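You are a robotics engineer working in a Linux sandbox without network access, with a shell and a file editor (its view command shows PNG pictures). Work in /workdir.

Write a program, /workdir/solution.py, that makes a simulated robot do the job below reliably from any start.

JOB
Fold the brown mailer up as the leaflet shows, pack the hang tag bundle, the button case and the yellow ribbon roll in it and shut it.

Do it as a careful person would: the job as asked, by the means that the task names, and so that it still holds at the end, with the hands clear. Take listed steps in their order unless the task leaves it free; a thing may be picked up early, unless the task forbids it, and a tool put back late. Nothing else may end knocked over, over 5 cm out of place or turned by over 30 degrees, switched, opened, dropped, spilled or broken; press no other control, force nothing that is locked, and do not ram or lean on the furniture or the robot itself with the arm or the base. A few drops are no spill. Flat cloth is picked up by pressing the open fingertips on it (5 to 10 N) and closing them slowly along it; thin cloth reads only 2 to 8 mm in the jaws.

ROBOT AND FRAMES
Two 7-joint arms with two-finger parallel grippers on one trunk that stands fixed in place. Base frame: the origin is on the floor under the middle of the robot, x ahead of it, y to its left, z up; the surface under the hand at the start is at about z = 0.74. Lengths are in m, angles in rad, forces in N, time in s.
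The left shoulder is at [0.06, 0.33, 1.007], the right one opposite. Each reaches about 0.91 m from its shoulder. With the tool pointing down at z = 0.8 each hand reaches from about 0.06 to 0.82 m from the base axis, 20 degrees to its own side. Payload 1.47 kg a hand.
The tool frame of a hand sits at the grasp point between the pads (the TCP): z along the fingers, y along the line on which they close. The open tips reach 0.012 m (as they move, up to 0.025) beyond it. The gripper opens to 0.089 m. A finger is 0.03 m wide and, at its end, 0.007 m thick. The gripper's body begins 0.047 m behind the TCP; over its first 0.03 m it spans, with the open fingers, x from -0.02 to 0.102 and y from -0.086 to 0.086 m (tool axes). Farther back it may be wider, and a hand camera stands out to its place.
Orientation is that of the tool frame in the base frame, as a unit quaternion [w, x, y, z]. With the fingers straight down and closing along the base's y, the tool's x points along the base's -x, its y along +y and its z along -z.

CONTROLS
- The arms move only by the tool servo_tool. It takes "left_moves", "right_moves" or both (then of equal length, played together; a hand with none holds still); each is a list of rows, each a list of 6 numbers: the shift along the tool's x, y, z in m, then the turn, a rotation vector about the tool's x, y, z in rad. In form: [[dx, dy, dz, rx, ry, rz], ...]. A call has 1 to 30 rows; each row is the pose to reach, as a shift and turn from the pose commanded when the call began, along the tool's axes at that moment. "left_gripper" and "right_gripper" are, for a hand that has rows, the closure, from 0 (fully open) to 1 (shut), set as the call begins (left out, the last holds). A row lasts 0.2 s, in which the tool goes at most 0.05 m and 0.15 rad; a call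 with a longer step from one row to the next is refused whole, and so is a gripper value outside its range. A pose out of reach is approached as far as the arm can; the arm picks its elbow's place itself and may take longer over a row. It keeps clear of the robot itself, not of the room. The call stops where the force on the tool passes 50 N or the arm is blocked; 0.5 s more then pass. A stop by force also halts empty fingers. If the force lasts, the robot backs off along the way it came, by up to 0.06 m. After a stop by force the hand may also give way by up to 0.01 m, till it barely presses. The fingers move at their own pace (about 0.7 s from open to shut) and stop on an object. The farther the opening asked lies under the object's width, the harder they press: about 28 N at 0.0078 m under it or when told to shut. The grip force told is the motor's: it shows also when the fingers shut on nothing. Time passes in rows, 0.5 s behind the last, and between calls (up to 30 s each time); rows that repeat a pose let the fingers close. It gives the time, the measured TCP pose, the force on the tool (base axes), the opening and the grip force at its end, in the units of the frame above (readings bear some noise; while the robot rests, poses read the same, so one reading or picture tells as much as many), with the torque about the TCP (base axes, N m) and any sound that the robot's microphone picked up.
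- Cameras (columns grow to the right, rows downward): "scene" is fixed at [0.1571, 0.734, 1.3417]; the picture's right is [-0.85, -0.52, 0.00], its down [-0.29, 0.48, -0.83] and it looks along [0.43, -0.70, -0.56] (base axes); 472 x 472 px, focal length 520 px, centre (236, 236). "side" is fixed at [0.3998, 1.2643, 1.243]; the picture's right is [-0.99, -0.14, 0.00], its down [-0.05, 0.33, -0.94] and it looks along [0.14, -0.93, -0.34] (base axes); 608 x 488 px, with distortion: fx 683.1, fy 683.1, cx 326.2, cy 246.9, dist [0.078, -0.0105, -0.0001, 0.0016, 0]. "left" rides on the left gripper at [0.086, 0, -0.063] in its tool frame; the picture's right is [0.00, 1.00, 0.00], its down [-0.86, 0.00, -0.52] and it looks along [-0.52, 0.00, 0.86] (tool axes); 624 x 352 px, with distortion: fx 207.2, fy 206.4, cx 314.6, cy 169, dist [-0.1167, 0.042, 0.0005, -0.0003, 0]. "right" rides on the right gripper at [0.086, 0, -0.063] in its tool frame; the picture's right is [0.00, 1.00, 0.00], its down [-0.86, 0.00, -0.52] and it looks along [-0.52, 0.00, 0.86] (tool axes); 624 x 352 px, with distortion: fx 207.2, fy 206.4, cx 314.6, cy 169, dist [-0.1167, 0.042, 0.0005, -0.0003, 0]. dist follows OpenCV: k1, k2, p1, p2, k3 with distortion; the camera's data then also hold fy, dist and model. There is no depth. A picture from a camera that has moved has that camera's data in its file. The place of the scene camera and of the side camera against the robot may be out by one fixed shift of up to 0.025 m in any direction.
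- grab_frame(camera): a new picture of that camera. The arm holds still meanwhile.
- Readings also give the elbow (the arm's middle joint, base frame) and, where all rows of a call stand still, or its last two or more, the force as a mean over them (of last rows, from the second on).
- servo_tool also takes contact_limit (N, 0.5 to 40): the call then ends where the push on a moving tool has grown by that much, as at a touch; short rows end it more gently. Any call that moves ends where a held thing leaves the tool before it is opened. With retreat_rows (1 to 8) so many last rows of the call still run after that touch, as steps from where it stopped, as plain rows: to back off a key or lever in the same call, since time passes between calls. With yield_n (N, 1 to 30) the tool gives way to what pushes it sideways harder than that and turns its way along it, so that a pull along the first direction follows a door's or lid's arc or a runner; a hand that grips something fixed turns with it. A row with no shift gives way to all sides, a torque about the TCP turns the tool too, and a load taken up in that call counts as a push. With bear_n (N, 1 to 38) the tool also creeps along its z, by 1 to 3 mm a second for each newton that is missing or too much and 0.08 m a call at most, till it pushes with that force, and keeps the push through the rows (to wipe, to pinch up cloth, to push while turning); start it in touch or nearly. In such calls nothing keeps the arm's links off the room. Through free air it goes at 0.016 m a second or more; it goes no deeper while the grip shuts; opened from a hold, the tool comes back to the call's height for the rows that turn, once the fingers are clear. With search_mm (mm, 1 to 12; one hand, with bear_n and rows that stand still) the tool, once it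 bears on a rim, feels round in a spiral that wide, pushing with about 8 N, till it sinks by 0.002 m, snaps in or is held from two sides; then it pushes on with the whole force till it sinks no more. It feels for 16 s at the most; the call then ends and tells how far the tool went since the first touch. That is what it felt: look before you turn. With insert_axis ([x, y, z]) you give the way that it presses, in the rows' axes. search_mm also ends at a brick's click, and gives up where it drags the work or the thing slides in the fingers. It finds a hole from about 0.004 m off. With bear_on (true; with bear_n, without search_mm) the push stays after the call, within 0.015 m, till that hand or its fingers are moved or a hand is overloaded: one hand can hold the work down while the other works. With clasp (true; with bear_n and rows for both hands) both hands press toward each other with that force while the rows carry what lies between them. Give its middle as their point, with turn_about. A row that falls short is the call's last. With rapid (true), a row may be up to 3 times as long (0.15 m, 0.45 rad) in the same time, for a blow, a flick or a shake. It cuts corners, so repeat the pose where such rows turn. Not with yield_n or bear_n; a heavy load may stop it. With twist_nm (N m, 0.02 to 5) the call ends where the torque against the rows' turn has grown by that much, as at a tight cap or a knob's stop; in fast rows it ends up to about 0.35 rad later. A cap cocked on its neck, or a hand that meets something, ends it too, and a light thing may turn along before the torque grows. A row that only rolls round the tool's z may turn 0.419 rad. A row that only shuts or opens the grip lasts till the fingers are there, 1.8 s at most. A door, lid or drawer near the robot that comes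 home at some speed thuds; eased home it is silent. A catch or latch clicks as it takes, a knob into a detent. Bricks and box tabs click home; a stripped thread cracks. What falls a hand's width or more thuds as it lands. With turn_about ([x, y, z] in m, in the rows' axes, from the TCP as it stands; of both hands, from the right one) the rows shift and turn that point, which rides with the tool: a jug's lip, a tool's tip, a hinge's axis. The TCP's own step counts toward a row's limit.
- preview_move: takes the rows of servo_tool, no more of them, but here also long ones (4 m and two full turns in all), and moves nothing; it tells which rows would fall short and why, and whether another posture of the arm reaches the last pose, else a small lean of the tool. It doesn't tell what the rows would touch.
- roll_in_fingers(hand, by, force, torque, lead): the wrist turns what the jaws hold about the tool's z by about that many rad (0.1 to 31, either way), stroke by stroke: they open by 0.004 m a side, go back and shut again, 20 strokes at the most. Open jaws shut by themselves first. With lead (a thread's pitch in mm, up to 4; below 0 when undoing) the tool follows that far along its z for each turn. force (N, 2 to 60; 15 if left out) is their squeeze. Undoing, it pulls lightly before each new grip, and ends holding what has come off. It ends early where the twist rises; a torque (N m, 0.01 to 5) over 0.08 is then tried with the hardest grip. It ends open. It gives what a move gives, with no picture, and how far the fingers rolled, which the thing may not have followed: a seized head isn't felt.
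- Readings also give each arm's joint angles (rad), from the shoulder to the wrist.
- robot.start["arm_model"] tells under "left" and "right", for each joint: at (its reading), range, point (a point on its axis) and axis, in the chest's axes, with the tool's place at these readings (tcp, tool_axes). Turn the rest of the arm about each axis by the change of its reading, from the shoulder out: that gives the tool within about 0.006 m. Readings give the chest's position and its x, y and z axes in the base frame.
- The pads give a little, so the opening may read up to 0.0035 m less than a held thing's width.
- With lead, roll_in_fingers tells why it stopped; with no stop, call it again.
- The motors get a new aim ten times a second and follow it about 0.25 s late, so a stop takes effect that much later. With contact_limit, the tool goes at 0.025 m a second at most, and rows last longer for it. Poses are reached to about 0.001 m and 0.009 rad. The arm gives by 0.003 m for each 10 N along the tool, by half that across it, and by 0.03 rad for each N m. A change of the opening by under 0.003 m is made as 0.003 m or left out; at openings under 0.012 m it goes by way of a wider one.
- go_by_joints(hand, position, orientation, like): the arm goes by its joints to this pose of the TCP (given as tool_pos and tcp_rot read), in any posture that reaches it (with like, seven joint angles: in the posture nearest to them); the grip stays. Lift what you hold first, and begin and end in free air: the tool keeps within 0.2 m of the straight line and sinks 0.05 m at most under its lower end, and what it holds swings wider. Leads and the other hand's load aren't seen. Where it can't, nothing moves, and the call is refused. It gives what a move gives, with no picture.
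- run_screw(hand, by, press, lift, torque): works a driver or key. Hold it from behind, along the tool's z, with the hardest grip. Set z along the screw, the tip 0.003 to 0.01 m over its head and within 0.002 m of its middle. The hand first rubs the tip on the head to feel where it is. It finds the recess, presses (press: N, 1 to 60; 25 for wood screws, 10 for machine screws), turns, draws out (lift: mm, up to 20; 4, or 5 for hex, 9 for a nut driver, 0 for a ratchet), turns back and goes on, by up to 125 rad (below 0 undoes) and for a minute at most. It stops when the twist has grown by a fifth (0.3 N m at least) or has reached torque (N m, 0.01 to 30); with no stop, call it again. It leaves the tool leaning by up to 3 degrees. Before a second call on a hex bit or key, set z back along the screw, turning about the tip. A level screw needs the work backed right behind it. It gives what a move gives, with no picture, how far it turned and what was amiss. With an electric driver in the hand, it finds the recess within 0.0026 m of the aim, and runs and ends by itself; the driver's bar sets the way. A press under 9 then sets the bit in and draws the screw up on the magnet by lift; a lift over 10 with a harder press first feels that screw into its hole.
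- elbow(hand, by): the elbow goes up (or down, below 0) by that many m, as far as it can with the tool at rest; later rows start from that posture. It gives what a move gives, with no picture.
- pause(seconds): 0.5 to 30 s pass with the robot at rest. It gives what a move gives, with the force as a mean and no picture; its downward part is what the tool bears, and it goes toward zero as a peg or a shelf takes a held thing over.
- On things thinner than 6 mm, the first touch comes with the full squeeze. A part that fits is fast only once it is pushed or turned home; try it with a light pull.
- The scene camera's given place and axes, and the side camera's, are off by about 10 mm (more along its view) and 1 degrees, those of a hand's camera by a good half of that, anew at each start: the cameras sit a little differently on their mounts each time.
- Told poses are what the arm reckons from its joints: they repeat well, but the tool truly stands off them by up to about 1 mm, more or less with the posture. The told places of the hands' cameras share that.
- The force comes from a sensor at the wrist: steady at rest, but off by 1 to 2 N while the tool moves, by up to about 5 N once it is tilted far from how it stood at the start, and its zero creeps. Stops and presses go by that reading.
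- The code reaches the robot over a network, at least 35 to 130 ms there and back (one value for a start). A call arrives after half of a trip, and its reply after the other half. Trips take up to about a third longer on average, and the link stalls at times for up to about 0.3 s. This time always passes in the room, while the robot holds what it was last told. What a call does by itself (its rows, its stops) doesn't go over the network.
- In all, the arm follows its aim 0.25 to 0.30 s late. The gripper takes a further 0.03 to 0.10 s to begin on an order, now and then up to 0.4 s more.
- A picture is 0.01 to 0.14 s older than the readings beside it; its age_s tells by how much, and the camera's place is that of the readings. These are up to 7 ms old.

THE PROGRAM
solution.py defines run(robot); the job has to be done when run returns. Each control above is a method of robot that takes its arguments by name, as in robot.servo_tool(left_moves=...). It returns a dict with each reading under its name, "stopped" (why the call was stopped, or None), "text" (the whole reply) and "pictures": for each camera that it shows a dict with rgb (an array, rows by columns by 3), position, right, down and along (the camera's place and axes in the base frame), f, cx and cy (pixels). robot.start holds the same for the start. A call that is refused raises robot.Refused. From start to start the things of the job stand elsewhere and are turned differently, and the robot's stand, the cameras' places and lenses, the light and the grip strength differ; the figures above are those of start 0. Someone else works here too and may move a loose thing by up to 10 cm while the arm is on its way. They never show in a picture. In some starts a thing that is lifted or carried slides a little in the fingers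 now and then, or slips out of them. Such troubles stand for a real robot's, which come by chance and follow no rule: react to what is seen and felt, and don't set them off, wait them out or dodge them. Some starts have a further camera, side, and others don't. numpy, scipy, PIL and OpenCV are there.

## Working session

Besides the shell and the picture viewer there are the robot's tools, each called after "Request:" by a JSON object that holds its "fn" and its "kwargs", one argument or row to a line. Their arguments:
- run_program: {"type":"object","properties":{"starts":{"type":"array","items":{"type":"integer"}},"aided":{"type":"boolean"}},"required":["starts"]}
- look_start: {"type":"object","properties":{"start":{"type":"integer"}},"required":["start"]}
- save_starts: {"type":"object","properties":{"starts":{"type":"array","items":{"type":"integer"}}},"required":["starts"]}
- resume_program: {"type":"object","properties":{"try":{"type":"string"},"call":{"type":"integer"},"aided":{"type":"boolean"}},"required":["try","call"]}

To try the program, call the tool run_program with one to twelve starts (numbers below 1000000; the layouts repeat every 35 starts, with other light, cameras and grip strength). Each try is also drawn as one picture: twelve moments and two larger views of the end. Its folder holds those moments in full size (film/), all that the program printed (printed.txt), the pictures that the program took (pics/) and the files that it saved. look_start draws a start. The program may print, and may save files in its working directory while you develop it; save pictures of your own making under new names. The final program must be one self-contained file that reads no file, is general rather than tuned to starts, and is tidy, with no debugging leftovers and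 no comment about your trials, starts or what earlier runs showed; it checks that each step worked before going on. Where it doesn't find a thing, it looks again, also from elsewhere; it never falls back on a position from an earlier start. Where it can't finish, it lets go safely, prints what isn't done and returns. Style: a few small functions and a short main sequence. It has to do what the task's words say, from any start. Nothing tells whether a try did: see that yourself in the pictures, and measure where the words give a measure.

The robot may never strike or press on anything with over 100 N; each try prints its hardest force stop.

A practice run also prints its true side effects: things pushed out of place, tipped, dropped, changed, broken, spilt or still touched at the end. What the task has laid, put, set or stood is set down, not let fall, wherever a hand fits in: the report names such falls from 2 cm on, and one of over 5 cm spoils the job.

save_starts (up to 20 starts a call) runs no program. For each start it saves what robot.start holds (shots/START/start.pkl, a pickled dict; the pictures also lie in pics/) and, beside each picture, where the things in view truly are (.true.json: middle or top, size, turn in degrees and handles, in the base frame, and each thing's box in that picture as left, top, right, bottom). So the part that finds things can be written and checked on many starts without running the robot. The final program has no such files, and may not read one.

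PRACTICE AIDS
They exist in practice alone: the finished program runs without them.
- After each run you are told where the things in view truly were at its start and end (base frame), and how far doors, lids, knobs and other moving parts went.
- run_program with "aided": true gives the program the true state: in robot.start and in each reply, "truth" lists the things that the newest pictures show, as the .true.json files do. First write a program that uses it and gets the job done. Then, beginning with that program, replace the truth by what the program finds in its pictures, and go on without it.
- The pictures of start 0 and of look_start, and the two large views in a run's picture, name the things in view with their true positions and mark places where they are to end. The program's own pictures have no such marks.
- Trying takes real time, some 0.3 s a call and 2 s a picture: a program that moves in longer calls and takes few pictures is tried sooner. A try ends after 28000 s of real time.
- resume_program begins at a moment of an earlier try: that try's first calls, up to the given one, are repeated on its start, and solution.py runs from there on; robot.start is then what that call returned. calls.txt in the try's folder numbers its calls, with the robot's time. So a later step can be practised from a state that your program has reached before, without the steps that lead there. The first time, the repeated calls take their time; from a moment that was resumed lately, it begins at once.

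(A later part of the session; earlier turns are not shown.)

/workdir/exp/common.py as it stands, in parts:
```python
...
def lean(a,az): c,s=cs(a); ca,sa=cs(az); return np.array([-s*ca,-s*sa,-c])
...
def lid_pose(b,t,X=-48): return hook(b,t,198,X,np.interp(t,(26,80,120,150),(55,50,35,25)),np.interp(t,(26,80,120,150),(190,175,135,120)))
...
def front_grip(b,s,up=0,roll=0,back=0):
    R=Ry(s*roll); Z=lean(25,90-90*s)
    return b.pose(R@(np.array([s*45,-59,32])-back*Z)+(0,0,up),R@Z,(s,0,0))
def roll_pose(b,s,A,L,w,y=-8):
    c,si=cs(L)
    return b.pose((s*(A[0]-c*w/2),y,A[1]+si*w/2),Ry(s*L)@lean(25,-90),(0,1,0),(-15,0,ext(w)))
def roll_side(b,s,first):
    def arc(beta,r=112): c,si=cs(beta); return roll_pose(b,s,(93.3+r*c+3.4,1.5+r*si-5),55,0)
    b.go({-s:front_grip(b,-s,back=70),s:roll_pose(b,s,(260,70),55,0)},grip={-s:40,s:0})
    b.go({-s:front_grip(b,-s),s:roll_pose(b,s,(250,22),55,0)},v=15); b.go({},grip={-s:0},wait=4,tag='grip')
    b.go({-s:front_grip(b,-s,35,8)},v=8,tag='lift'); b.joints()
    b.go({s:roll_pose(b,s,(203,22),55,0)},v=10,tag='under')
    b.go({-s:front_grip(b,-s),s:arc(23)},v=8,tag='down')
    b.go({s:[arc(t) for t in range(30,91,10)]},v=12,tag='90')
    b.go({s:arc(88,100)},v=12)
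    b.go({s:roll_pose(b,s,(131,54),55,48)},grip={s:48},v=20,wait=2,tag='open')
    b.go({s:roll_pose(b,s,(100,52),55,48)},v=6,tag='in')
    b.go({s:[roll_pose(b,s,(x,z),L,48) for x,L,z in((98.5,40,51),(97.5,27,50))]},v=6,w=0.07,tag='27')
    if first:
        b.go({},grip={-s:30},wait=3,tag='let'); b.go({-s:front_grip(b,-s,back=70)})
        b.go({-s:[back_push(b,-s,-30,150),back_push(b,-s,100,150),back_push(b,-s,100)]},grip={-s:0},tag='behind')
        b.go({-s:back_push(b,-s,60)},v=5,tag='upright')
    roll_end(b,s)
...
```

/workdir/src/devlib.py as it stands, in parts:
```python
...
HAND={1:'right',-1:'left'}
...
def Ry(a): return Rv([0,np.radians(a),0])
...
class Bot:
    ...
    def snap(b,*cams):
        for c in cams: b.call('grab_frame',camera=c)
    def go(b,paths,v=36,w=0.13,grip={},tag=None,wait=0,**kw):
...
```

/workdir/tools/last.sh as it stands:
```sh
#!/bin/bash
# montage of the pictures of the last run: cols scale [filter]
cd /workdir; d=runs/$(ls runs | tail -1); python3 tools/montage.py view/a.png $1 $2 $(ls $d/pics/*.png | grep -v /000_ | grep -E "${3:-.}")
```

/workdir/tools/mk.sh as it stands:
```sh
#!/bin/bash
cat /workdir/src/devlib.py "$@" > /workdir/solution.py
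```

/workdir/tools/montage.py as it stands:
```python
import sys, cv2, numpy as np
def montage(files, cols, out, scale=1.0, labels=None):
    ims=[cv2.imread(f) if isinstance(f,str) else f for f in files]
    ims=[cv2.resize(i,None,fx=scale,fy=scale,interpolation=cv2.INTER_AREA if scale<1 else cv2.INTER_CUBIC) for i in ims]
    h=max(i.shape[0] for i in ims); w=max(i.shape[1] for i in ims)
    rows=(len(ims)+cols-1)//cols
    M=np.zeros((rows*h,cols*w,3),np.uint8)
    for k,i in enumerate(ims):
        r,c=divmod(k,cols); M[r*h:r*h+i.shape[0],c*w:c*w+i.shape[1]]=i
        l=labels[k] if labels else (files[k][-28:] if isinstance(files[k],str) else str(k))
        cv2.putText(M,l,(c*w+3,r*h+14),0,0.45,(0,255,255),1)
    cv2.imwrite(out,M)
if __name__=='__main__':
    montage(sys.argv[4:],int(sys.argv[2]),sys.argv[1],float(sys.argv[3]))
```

Request:
{"fn": "resume_program", "kwargs": {
  "try": "031_start33",
  "call": 109,
  "aided": true
}}

```text
start 33: the program ran to its end; ended at 325 s after 27 calls; force stops 0; side effects: trims box right side is still touched; trims box right inner is still touched; picture: runs/032_start33/film.png
truly, at the start (base frame, m): brown mailer middle [0.428, -0.004, 0.741], turned -92.0 degrees; hang tag bundle middle [0.49, -0.325, 0.748], turned -37.0 degrees; brown mailer inside top [0.432, -0.005, 0.743], turned -92.0 degrees; button case middle [0.498, 0.416, 0.748], turned 152.0 degrees; yellow ribbon roll middle [0.59, -0.217, 0.748], turned -40.0 degrees; brown mailer left wall top middle [0.434, 0.155, 0.741], turned to 0.0 degrees (shut 90.0, open 0.0); brown mailer left outer wall middle [0.433, 0.12, 0.741], turned to -0.0 degrees (shut 90.0, open 0.0); brown mailer left inner wall middle [0.435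, 0.19, 0.741], turned to 0.0 degrees (shut 90.0, open 0.0); brown mailer left back ear middle [0.521, 0.108, 0.741], turned to 0.0 degrees (shut 90.0, open 0.0); brown mailer left front ear middle [0.343, 0.115, 0.741], turned to -0.0 degrees (shut 90.0, open 0.0); brown mailer right inner wall middle [0.42, -0.198, 0.741], turned to 0.0 degrees (shut 90.0, open 0.0); brown mailer right wall top middle [0.421, -0.164, 0.741], turned to 0.0 degrees (shut 90.0, open 0.0); brown mailer back wall middle [0.518, -0.008, 0.741], turned to -0.0 degrees (shut 90.0, open 0.0); brown mailer right outer wall middle [0.423, -0.129, 0.741], turned to -0.0 degrees (shut 90.0, open 0.0); brown mailer front wall middle [0.337, -0.001, 0.741], turned to 0.0 degrees (shut 90.0, open 0.0); brown mailer left lid wing middle [0.612, 0.094, 0.741], turned to 0.0 degrees (shut 90.0, open 0.0)
truly, at the end (base frame, m): brown mailer middle [0.494, -0.005, 0.741], turned -89.0 degrees; hang tag bundle middle [0.49, -0.28, 0.748], turned -37.0 degrees; brown mailer inside top [0.498, -0.005, 0.743], turned -89.0 degrees; button case middle [0.498, 0.416, 0.748], turned 152.0 degrees; yellow ribbon roll middle [0.594, -0.217, 0.748], turned -43.0 degrees; brown mailer right inner wall middle [0.496, -0.084, 0.778], turned to 95.4 degrees (shut 90.0, open 0.0); brown mailer right wall top middle [0.496, -0.097, 0.806], turned to 66.7 degrees (shut 90.0, open 0.0); brown mailer right outer wall middle [0.497, -0.099, 0.773], turned to 88.8 degrees (shut 90.0, open 0.0); brown mailer right back ear middle [0.533, -0.095, 0.775], turned to 89.3 degrees (shut 90.0, open 0.0); brown mailer right front ear middle [0.461, -0.096, 0.774], turned to 89.4 degrees (shut 90.0, open 0.0); brown mailer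 left back ear middle [0.529, 0.085, 0.775], turned to 90.2 degrees (shut 90.0, open 0.0); brown mailer left lid wing middle [0.556, 0.101, 0.862], turned to 8.8 degrees (shut 90.0, open 0.0); brown mailer back wall middle [0.557, -0.004, 0.773], turned to 82.7 degrees (shut 90.0, open 0.0); brown mailer lid middle [0.562, -0.004, 0.861], turned to 6.3 degrees (shut 90.0, open 0.0); brown mailer right lid wing middle [0.565, -0.109, 0.862], turned to 0.1 degrees (shut 90.0, open 0.0); brown mailer front wall middle [0.433, -0.007, 0.773], turned to 85.0 degrees (shut 90.0, open 0.0)
truly, parts that move: brown mailer left wall top turns from 90 (shut) to 0 (open) degrees: 0 at the start, -0.2 to 1.5 on the way, 1.1 at the end; brown mailer left outer wall turns from 90 (shut) to 0 (open) degrees: -0 at the start, -0 to 4.4 on the way, -0 at the end; brown mailer left inner wall turns from 90 (shut) to 0 (open) degrees: 0 at the start, 0 to 1.2 on the way, 1.2 at the end; brown mailer left back ear turns from 90 (shut) to 0 (open) degrees: 0 at the start, -1.2 to 154.4 on the way, 90.2 at the end; brown mailer left front ear turns from 90 (shut) to 0 (open) degrees: -0 at the start, -6.6 to 171.2 on the way, 100.7 at the end; brown mailer right inner wall turns from 90 (shut) to 0 (open) degrees: 0 at the start, 0 to 111.3 on the way, 95.4 at the end; brown mailer right wall top turns from 90 (shut) to 0 (open) degrees: 0 at the start, -0.3 to 79.8 on the way, 66.7 at the end; brown mailer back wall turns from 90 (shut) to 0 (open) degrees: -0 at the start, -0 to 82.9 on the way, 82.7 at the end
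  61]F[-0.2  0.3 -0.3]w3 r[254   6  27]F[0.1 1.3 3. ]w0 m[ 1 -2 27]y-90t12 B73 F81 eLB91 eLF101 Lo4 eRF101
  J [0.15, 0.18, 0.32, 2.39, 1.01, 0.54, 1.16] [0.26, 0.4, -0.5, 2.45, 1.71, 1.14, -1.44] elbow z [1.29, 1.26]
#5 under| l[-48 -60  61]F[-0.3  0.2 -0.4]w3 r[210   6  27]F[2.2 1.5 3.7]w0 m[ 1 -2 27]y-90t12 B73 F81 eLB91 eLF101 Lo4 eRB91 eRF101
#6 down| l[-44 -61  32]F[-0.6  1.1  1.9]w3 r[205   5  44]F[ 0.9  0.8 -0.8]w0 m[ 0 -1  2]y-90t0 B73 F90 eLB91 eLF101 eRB91 eRF101 Ri6 Ro22 Rt7
#7 90| l[-44 -62  32]F[-0.9 -0.2  3.6]w3 r[101   6 113]F[1.1 1.4 0.6]w0 m[ 1 -3  2]y-90t0 F90 eLB91 eLF101 eRB91 eRF101 Ri6 Ro86 Rt6
#9 open| l[-44 -62  32]F[-1.7 -0.8  4.3]w3 r[121   7  77]F[1.2 1.3 0.4]w47 m[ 1 -3  2]y-90t0 F90 eLB91 eLF101 eRB91 eRF101 Ri4 Ro85 Rt4
#10 in| l[-45 -61  32]F[-2.9 -1.3  5.1]w3 r[92  7 76]F[3.6 2.1 1.3]w48 m[-1 -3  2]y-90t0 F90 eLB91 eLF101 eRB93 eRF104 Ri12 Ro91 Rt22
#11 27| l[-46 -62  32]F[-2.7 -0.6  3.6]w3 r[78  7 68]F[3.2 1.2 2.3]w48 m[-1 -3  1]y-90t0 B73 F90 eLB91 eLF101 eRB102 eRF105 Ri13 Ro91 Rt64
#12 let| l[-45 -62  32]F[-0.5  0.  -0.1]w30 r[77  7 68]F[ 2.5 -0.   2.7]w48 m[-4 -3  1]y-90t0 B73 F90 eLB90 eLF101 eRB102 eRF104 Ri12 Ro91 Rt64
#14 behind| l[-45 113  48]F[-4.2  1.4  1.8]w0 r[79  6 67]F[ 2.7 -0.2  2.5]w48 m[-3  3  1]y-97t0 B74 F90 eLB90 wL13 lid13 eRB102 eRF105 Ri13 Ro91 Rt64
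#15 upright| l[-47  77  48]F[-5.3  3.2  0.3]w0 r[81  5 67]F[ 5.6 -2.3  4.5]w49 m[  5 -12   2]y-89t0 B74 F90 eLB90 wL18 lid11 eRB102 eRF111 Ri14 Ro91 Rt64
#16 0| l[-46  75  47]F[-4.9  0.9  0.7]w0 r[76  7 55]F[ 7.1 -2.   5.5]w49 m[ 4 -9  1]y-91t0 B81 F90 eLB90 wL17 lid7 eRB98 eRF112 Ri42 Ro91 Rt71
#17 36| l[-46  75  47]F[-4.7  1.2  0.4]w0 r[76  9 47]F[ 8.4 -1.8 11.9]w51 m[ 4 -9  1]y-91t0 B81 F90 eLB90 wL17 lid6 eRB95 eRF109 Ri59 Ro91 Rt65
#20 25| l[-47  74  48]F[-2.5  0.1  0. ]w0 r[73  7 31]F[ 4.3 -1.3  1. ]w48 m[  2 -10   2]y-91t0 B83 F90 eLB90 wL15 lid5 eRB94 eRF99 Ri56 Ro91 Rt79
#22 30| l[-47  74  48]F[-3.1  0.3  0.6]w0 r[82  6 32]F[ 4.1 -0.3  0.6]w30 m[  1 -10   2]y-91t0 B83 F90 eLB90 wL15 lid6 eRB93 eRF96 Ri73 Ro90 Rt80
#23 18| l[-48  74  48]F[-3.9  0.  -0.8]w0 r[87  7 32]F[ 2.4 -1.1  5.3]w18 m[ 0 -9  2]y-91t0 B83 F90 eLB90 wL17 lid6 eRB92 eRF93 Ri94 Ro90 Rt75
#24 pinch| l[-46  74  48]F[-0.4  0.2 -0.2]w0 r[90  7 29]F[ 2.2 -1.5  3.7]w9 m[  0 -11   1]y-90t0 B83 F87 eLB90 wL13 lid6 eRB90 eRF90 Ri111 Ro90 Rt69
#25 open| l[-46  74  48]F[-0.5 -0.4 -0.1]w0 r[89  6 29]F[ 0.4 -0.8 -0.2]w24 m[  5 -13   1]y-89t0 B83 F85 eLB90 wL9 lid6 eRB89 eRF89 Ri95 Ro89 Rt67
```

```bash
cd /workdir && tools/last.sh 3 1.0 "side|right"; tail -12 runs/032_start33/calls.txt
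```

```text
125 312.6 s servo_tool
126 314.4 s servo_tool
127 317.2 s servo_tool
128 318.3 s servo_tool
129 319.1 s servo_tool
130 319.2 s grab_frame
131 320.0 s servo_tool
132 320.8 s servo_tool
133 322.6 s servo_tool
134 324.9 s servo_tool
135 324.9 s grab_frame
136 325.0 s grab_frame
```

View /workdir/view/a.png

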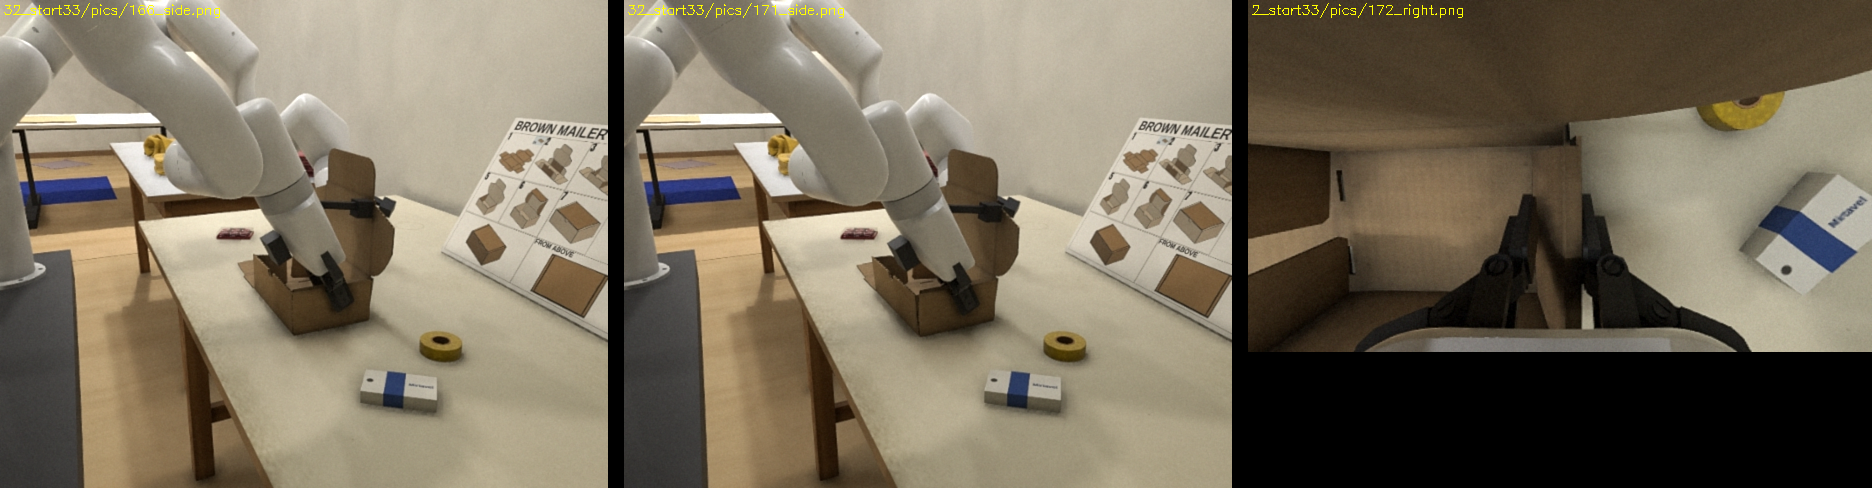

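```bash
cd /workdir && python3 - <<'E'
s=open('exp/common.py').read()
s=s.replace("def roll_pose(b,s,A,L,w,y=-8):","def roll_pose(b,s,A,L,w,y=-28,g=35):").replace("Ry(s*L)@lean(25,-90)","Ry(s*L)@lean(g,-90)")
i=s.index("    if first:")
s=s[:i]+'''    if first: upright(b,s)
    roll_end(b,s)
def upright(b,s):
    b.go({},grip={-s:30},wait=3,tag='let'); b.go({-s:front_grip(b,-s,back=70)})
    b.go({-s:[lid_pose(b,110,-200),lid_pose(b,68,-200),lid_pose(b,68)]},grip={-s:0},tag='behind')
    b.go({-s:[lid_pose(b,t) for t in(80,90,98)]},v=10,tag='upright')
def roll_end(b,s):
    b.go({s:[roll_pose(b,s,(96.5,z),L,48) for L,z in((14,49),(0,47))]},v=6,w=0.07,tag='0')
    b.go({s:roll_pose(b,s,(96,25),0,48,-20)},v=5,tag='25')
    b.go({-s:[lid_pose(b,75),lid_pose(b,75,-200)]},tag='away')
    b.go({s:roll_pose(b,s,(95.5,22),0,30,-12)},grip={s:30},v=10,tag='30')
    b.go({s:roll_pose(b,s,(95.5,20),0,18,-10)},grip={s:18},v=10,tag='18')
    b.go({s:roll_pose(b,s,(95,16),0,13,-8)},grip={s:13},v=10,tag='13'); b.snap('side')
    for z in(12,9,6): b.go({s:roll_pose(b,s,(95,z),0,13,-8)},v=3,tag='z%d'%z)
    b.go({s:roll_pose(b,s,(95,6),0,9.7,-8)},grip={s:0},v=10,wait=5,tag='pinch')
    b.go({},grip={s:24},wait=4,tag='open'); b.snap('side',HAND[s])
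'''
open('exp/common.py','w').write(s)
E
cat > exp/s3.py <<'E'
def main(b):
    b.go({1:roll_pose(b,1,(97.5,50),27,48)},v=6,w=0.07,tag='27')
    upright(b,1); roll_end(b,1)
E
tools/mk.sh exp/common.py exp/s3.py
```

```text
(no output)
```

Request:
{"fn": "resume_program", "kwargs": {
  "try": "032_start33",
  "call": 120,
  "aided": true
}}

```text
start 33: the program ran to its end; ended at 334 s after 20 calls; force stops 0; side effects: none; picture: runs/033_start33/film.png
truly, at the start (base frame, m): brown mailer middle [0.428, -0.004, 0.741], turned -92.0 degrees; hang tag bundle middle [0.49, -0.325, 0.748], turned -37.0 degrees; brown mailer inside top [0.432, -0.005, 0.743], turned -92.0 degrees; button case middle [0.498, 0.416, 0.748], turned 152.0 degrees; yellow ribbon roll middle [0.59, -0.217, 0.748], turned -40.0 degrees; brown mailer left wall top middle [0.434, 0.155, 0.741], turned to 0.0 degrees (shut 90.0, open 0.0); brown mailer left outer wall middle [0.433, 0.12, 0.741], turned to -0.0 degrees (shut 90.0, open 0.0); brown mailer left inner wall middle [0.435, 0.19, 0.741], turned to 0.0 degrees (shut 90.0, open 0.0); brown mailer left back ear middle [0.521, 0.108, 0.741], turned to 0.0 degrees (shut 90.0, open 0.0); brown mailer left front ear middle [0.343, 0.115, 0.741], turned to -0.0 degrees (shut 90.0, open 0.0); brown mailer right inner wall middle [0.42, -0.198, 0.741], turned to 0.0 degrees (shut 90.0, open 0.0); brown mailer right wall top middle [0.421, -0.164, 0.741], turned to 0.0 degrees (shut 90.0, open 0.0); brown mailer back wall middle [0.518, -0.008, 0.741], turned to -0.0 degrees (shut 90.0, open 0.0); brown mailer right outer wall middle [0.423, -0.129, 0.741], turned to -0.0 degrees (shut 90.0, open 0.0); brown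 mailer front wall middle [0.337, -0.001, 0.741], turned to 0.0 degrees (shut 90.0, open 0.0); brown mailer left lid wing middle [0.612, 0.094, 0.741], turned to 0.0 degrees (shut 90.0, open 0.0)
truly, at the end (base frame, m): brown mailer middle [0.513, 0.004, 0.741], turned -90.0 degrees; hang tag bundle middle [0.49, -0.28, 0.748], turned -37.0 degrees; brown mailer inside top [0.517, 0.004, 0.743], turned -90.0 degrees; button case middle [0.498, 0.416, 0.748], turned 152.0 degrees; yellow ribbon roll middle [0.594, -0.217, 0.748], turned -43.0 degrees; brown mailer right front ear middle [0.477, -0.086, 0.774], turned to 89.6 degrees (shut 90.0, open 0.0); brown mailer right inner wall middle [0.513, -0.082, 0.776], turned to 106.8 degrees (shut 90.0, open 0.0); brown mailer right wall top middle [0.513, -0.086, 0.806], turned to 72.3 degrees (shut 90.0, open 0.0); brown mailer right outer wall middle [0.513, -0.089, 0.773], turned to 89.9 degrees (shut 90.0, open 0.0); brown mailer right back ear middle [0.549, -0.086, 0.775], turned to 89.5 degrees (shut 90.0, open 0.0); brown mailer front wall middle [0.451, 0.005, 0.773], turned to 85.0 degrees (shut 90.0, open 0.0); brown mailer right lid wing middle [0.578, -0.101, 0.862], turned to 0.1 degrees (shut 90.0, open 0.0); brown mailer back wall middle [0.576, 0.004, 0.773], turned to 82.9 degrees (shut 90.0, open 0.0); brown mailer lid middle [0.579, 0.004, 0.861], turned to 8.1 degrees (shut 90.0, open 0.0); brown mailer left lid wing middle [0.579, 0.109, 0.862], turned to -0.4 degrees (shut 90.0, open 0.0); brown mailer left front ear middle [0.478, 0.09, 0.774], turned to 100.6 degrees (shut 90.0, open 0.0)
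truly, parts that move: brown mailer left wall top turns from 90 (shut) to 0 (open) degrees: 0 at the start, -0.2 to 1.5 on the way, 1.1 at the end; brown mailer left outer wall turns from 90 (shut) to 0 (open) degrees: -0 at the start, -0 to 4.4 on the way, 0.4 at the end; brown mailer left inner wall turns from 90 (shut) to 0 (open) degrees: 0 at the start, 0 to 1.2 on the way, 1.2 at the end; brown mailer left back ear turns from 90 (shut) to 0 (open) degrees: 0 at the start, 0 to 90.7 on the way, 90.6 at the end; brown mailer left front ear turns from 90 (shut) to 0 (open) degrees: -0 at the start, -0 to 101.2 on the way, 100.6 at the end; brown mailer right inner wall turns from 90 (shut) to 0 (open) degrees: 0 at the start, 0 to 106.8 on the way, 106.8 at the end; brown mailer right wall top turns from 90 (shut) to 0 (open) degrees: 0 at the start, -0.2 to 96.4 on the way, 72.3 at the end; brown mailer back wall turns from 90 (shut) to 0 (open) degrees: -0 at the start, -0 to 90.7 on the way, 82.9 at the end
  frame [504.   1.] -90.3
#1 27| l[-44 -59  32]F[-2.7 -1.   4.4]w3 r[ 78 -14  67]F[1.3 2.1 2.6]w48 m[ 1 -1  2]y-91t0 F90 eLB91 eLF101 eRB104 eRF104 Ri19 Ro91 Rt64
#2 let| l[-44 -60  32]F[-0.6  0.2  0. ]w30 r[ 77 -15  67]F[1.5 1.4 2.3]w48 m[ 1 -1  1]y-91t0 F90 eLB91 eLF101 eRB104 eRF104 Ri19 Ro91 Rt64
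#5 behind| l[-49 157 175]F[-0.6  0.1  0. ]w0 r[ 78 -16  67]F[ 0.6 -0.3  2.1]w48 m[ 1 -2  1]y-91t0 B74 F85 lid8 eRB103 eRF102 Ri20 Ro90 Rt65
#6 upright| l[-49  48 199]F[-0.5 -0.1 -0.2]w0 r[ 79 -16  66]F[ 0.8 -0.7  1. ]w48 m[ 1 -2  1]y-91t0 B90 F85 lid10 eRB91 eRF102 Ri19 Ro89 Rt68
#7 0| l[-49  48 199]F[-0.   0.4  0. ]w0 r[ 72 -16  55]F[ 1.6 -0.8  2.1]w47 m[ 0 -3  1]y-91t0 B90 F85 lid9 eRB91 eRF100 Ri38 Ro90 Rt79
#8 25| l[-49  48 199]F[-0.3  0.2  0. ]w0 r[71 -8 31]F[ 0.5 -0.8  0.5]w48 m[ 0 -2  1]y-90t0 B91 F85 lid9 eRB91 eRF93 Ri42 Ro90 Rt94
#9 away| l[-199  127  187]F[ 0.  -0.2 -0.5]w0 r[72 -8 31]F[ 1.5 -1.4 -0.1]w48 m[ 0 -2  1]y-90t0 B85 F86 eLF101 lid9 eRB90 eRF93 Ri41 Ro90 Rt95
#10 30| l[-201  127  187]F[-0.3 -0.4 -0.2]w0 r[80 -1 30]F[ 1.3 -0.9 -0.1]w29 m[-2  4  1]y-89t0 B86 F86 eLF101 lid8 eRB90 eRF91 Ri59 Ro90 Rt96
#11 18| l[-201  127  187]F[-0.4 -0.5 -0.2]w0 r[85  2 30]F[ 0.4 -1.8  3.6]w22 m[0 7 1]y-90t0 B85 F85 eLF101 lid8 eRB89 eRF89 Ri73 Ro89 Rt91
#12 13| l[-201  127  187]F[-0.3 -0.4 -0.2]w0 r[86  3 30]F[-0.1 -4.9 12.3]w20 m[0 8 1]y-89t0 B84 F85 eLF101 lid8 eRB89 eRF89 Ri82 Ro89 Rt84
#14 z12| l[-201  126  188]F[-0.4 -0.5 -0.1]w0 r[86  3 30]F[ 1.6 -6.3 21. ]w20 m[0 8 1]y-89t0 B84 F85 eLF101 lid8 eRB89 eRF89 Ri84 Ro89 Rt83
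#15 z9| l[-201  126  188]F[-0.4 -0.6 -0.2]w0 r[86  3 30]F[ 2.5 -7.9 27.3]w20 m[0 8 1]y-89t0 B84 F85 eLF101 lid8 eRB89 eRF89 Ri84 Ro89 Rt83
#16 z6| l[-201  126  188]F[-0.5 -0.4 -0.2]w0 r[86  3 30]F[  3.2 -10.1  34.5]w19 m[0 8 1]y-89t0 B84 F85 eLF101 lid8 eRB89 eRF89 Ri85 Ro89 Rt82
#17 pinch| l[-201  126  188]F[-0.3 -0.4 -0.2]w0 r[86  3 30]F[  2.2 -11.1  34.5]w19 m[0 8 1]y-89t0 B83 F85 eLF101 lid8 eRB89 eRF89 Ri88 Ro89 Rt80
#18 open| l[-201  127  187]F[-0.4 -0.3 -0.2]w0 r[87  3 30]F[ 1.2 -0.9 -1.2]w23 m[-3  9  1]y-90t0 B83 F85 eLF101 lid8 eRB90 eRF90 Ri107 Ro90 Rt72
```

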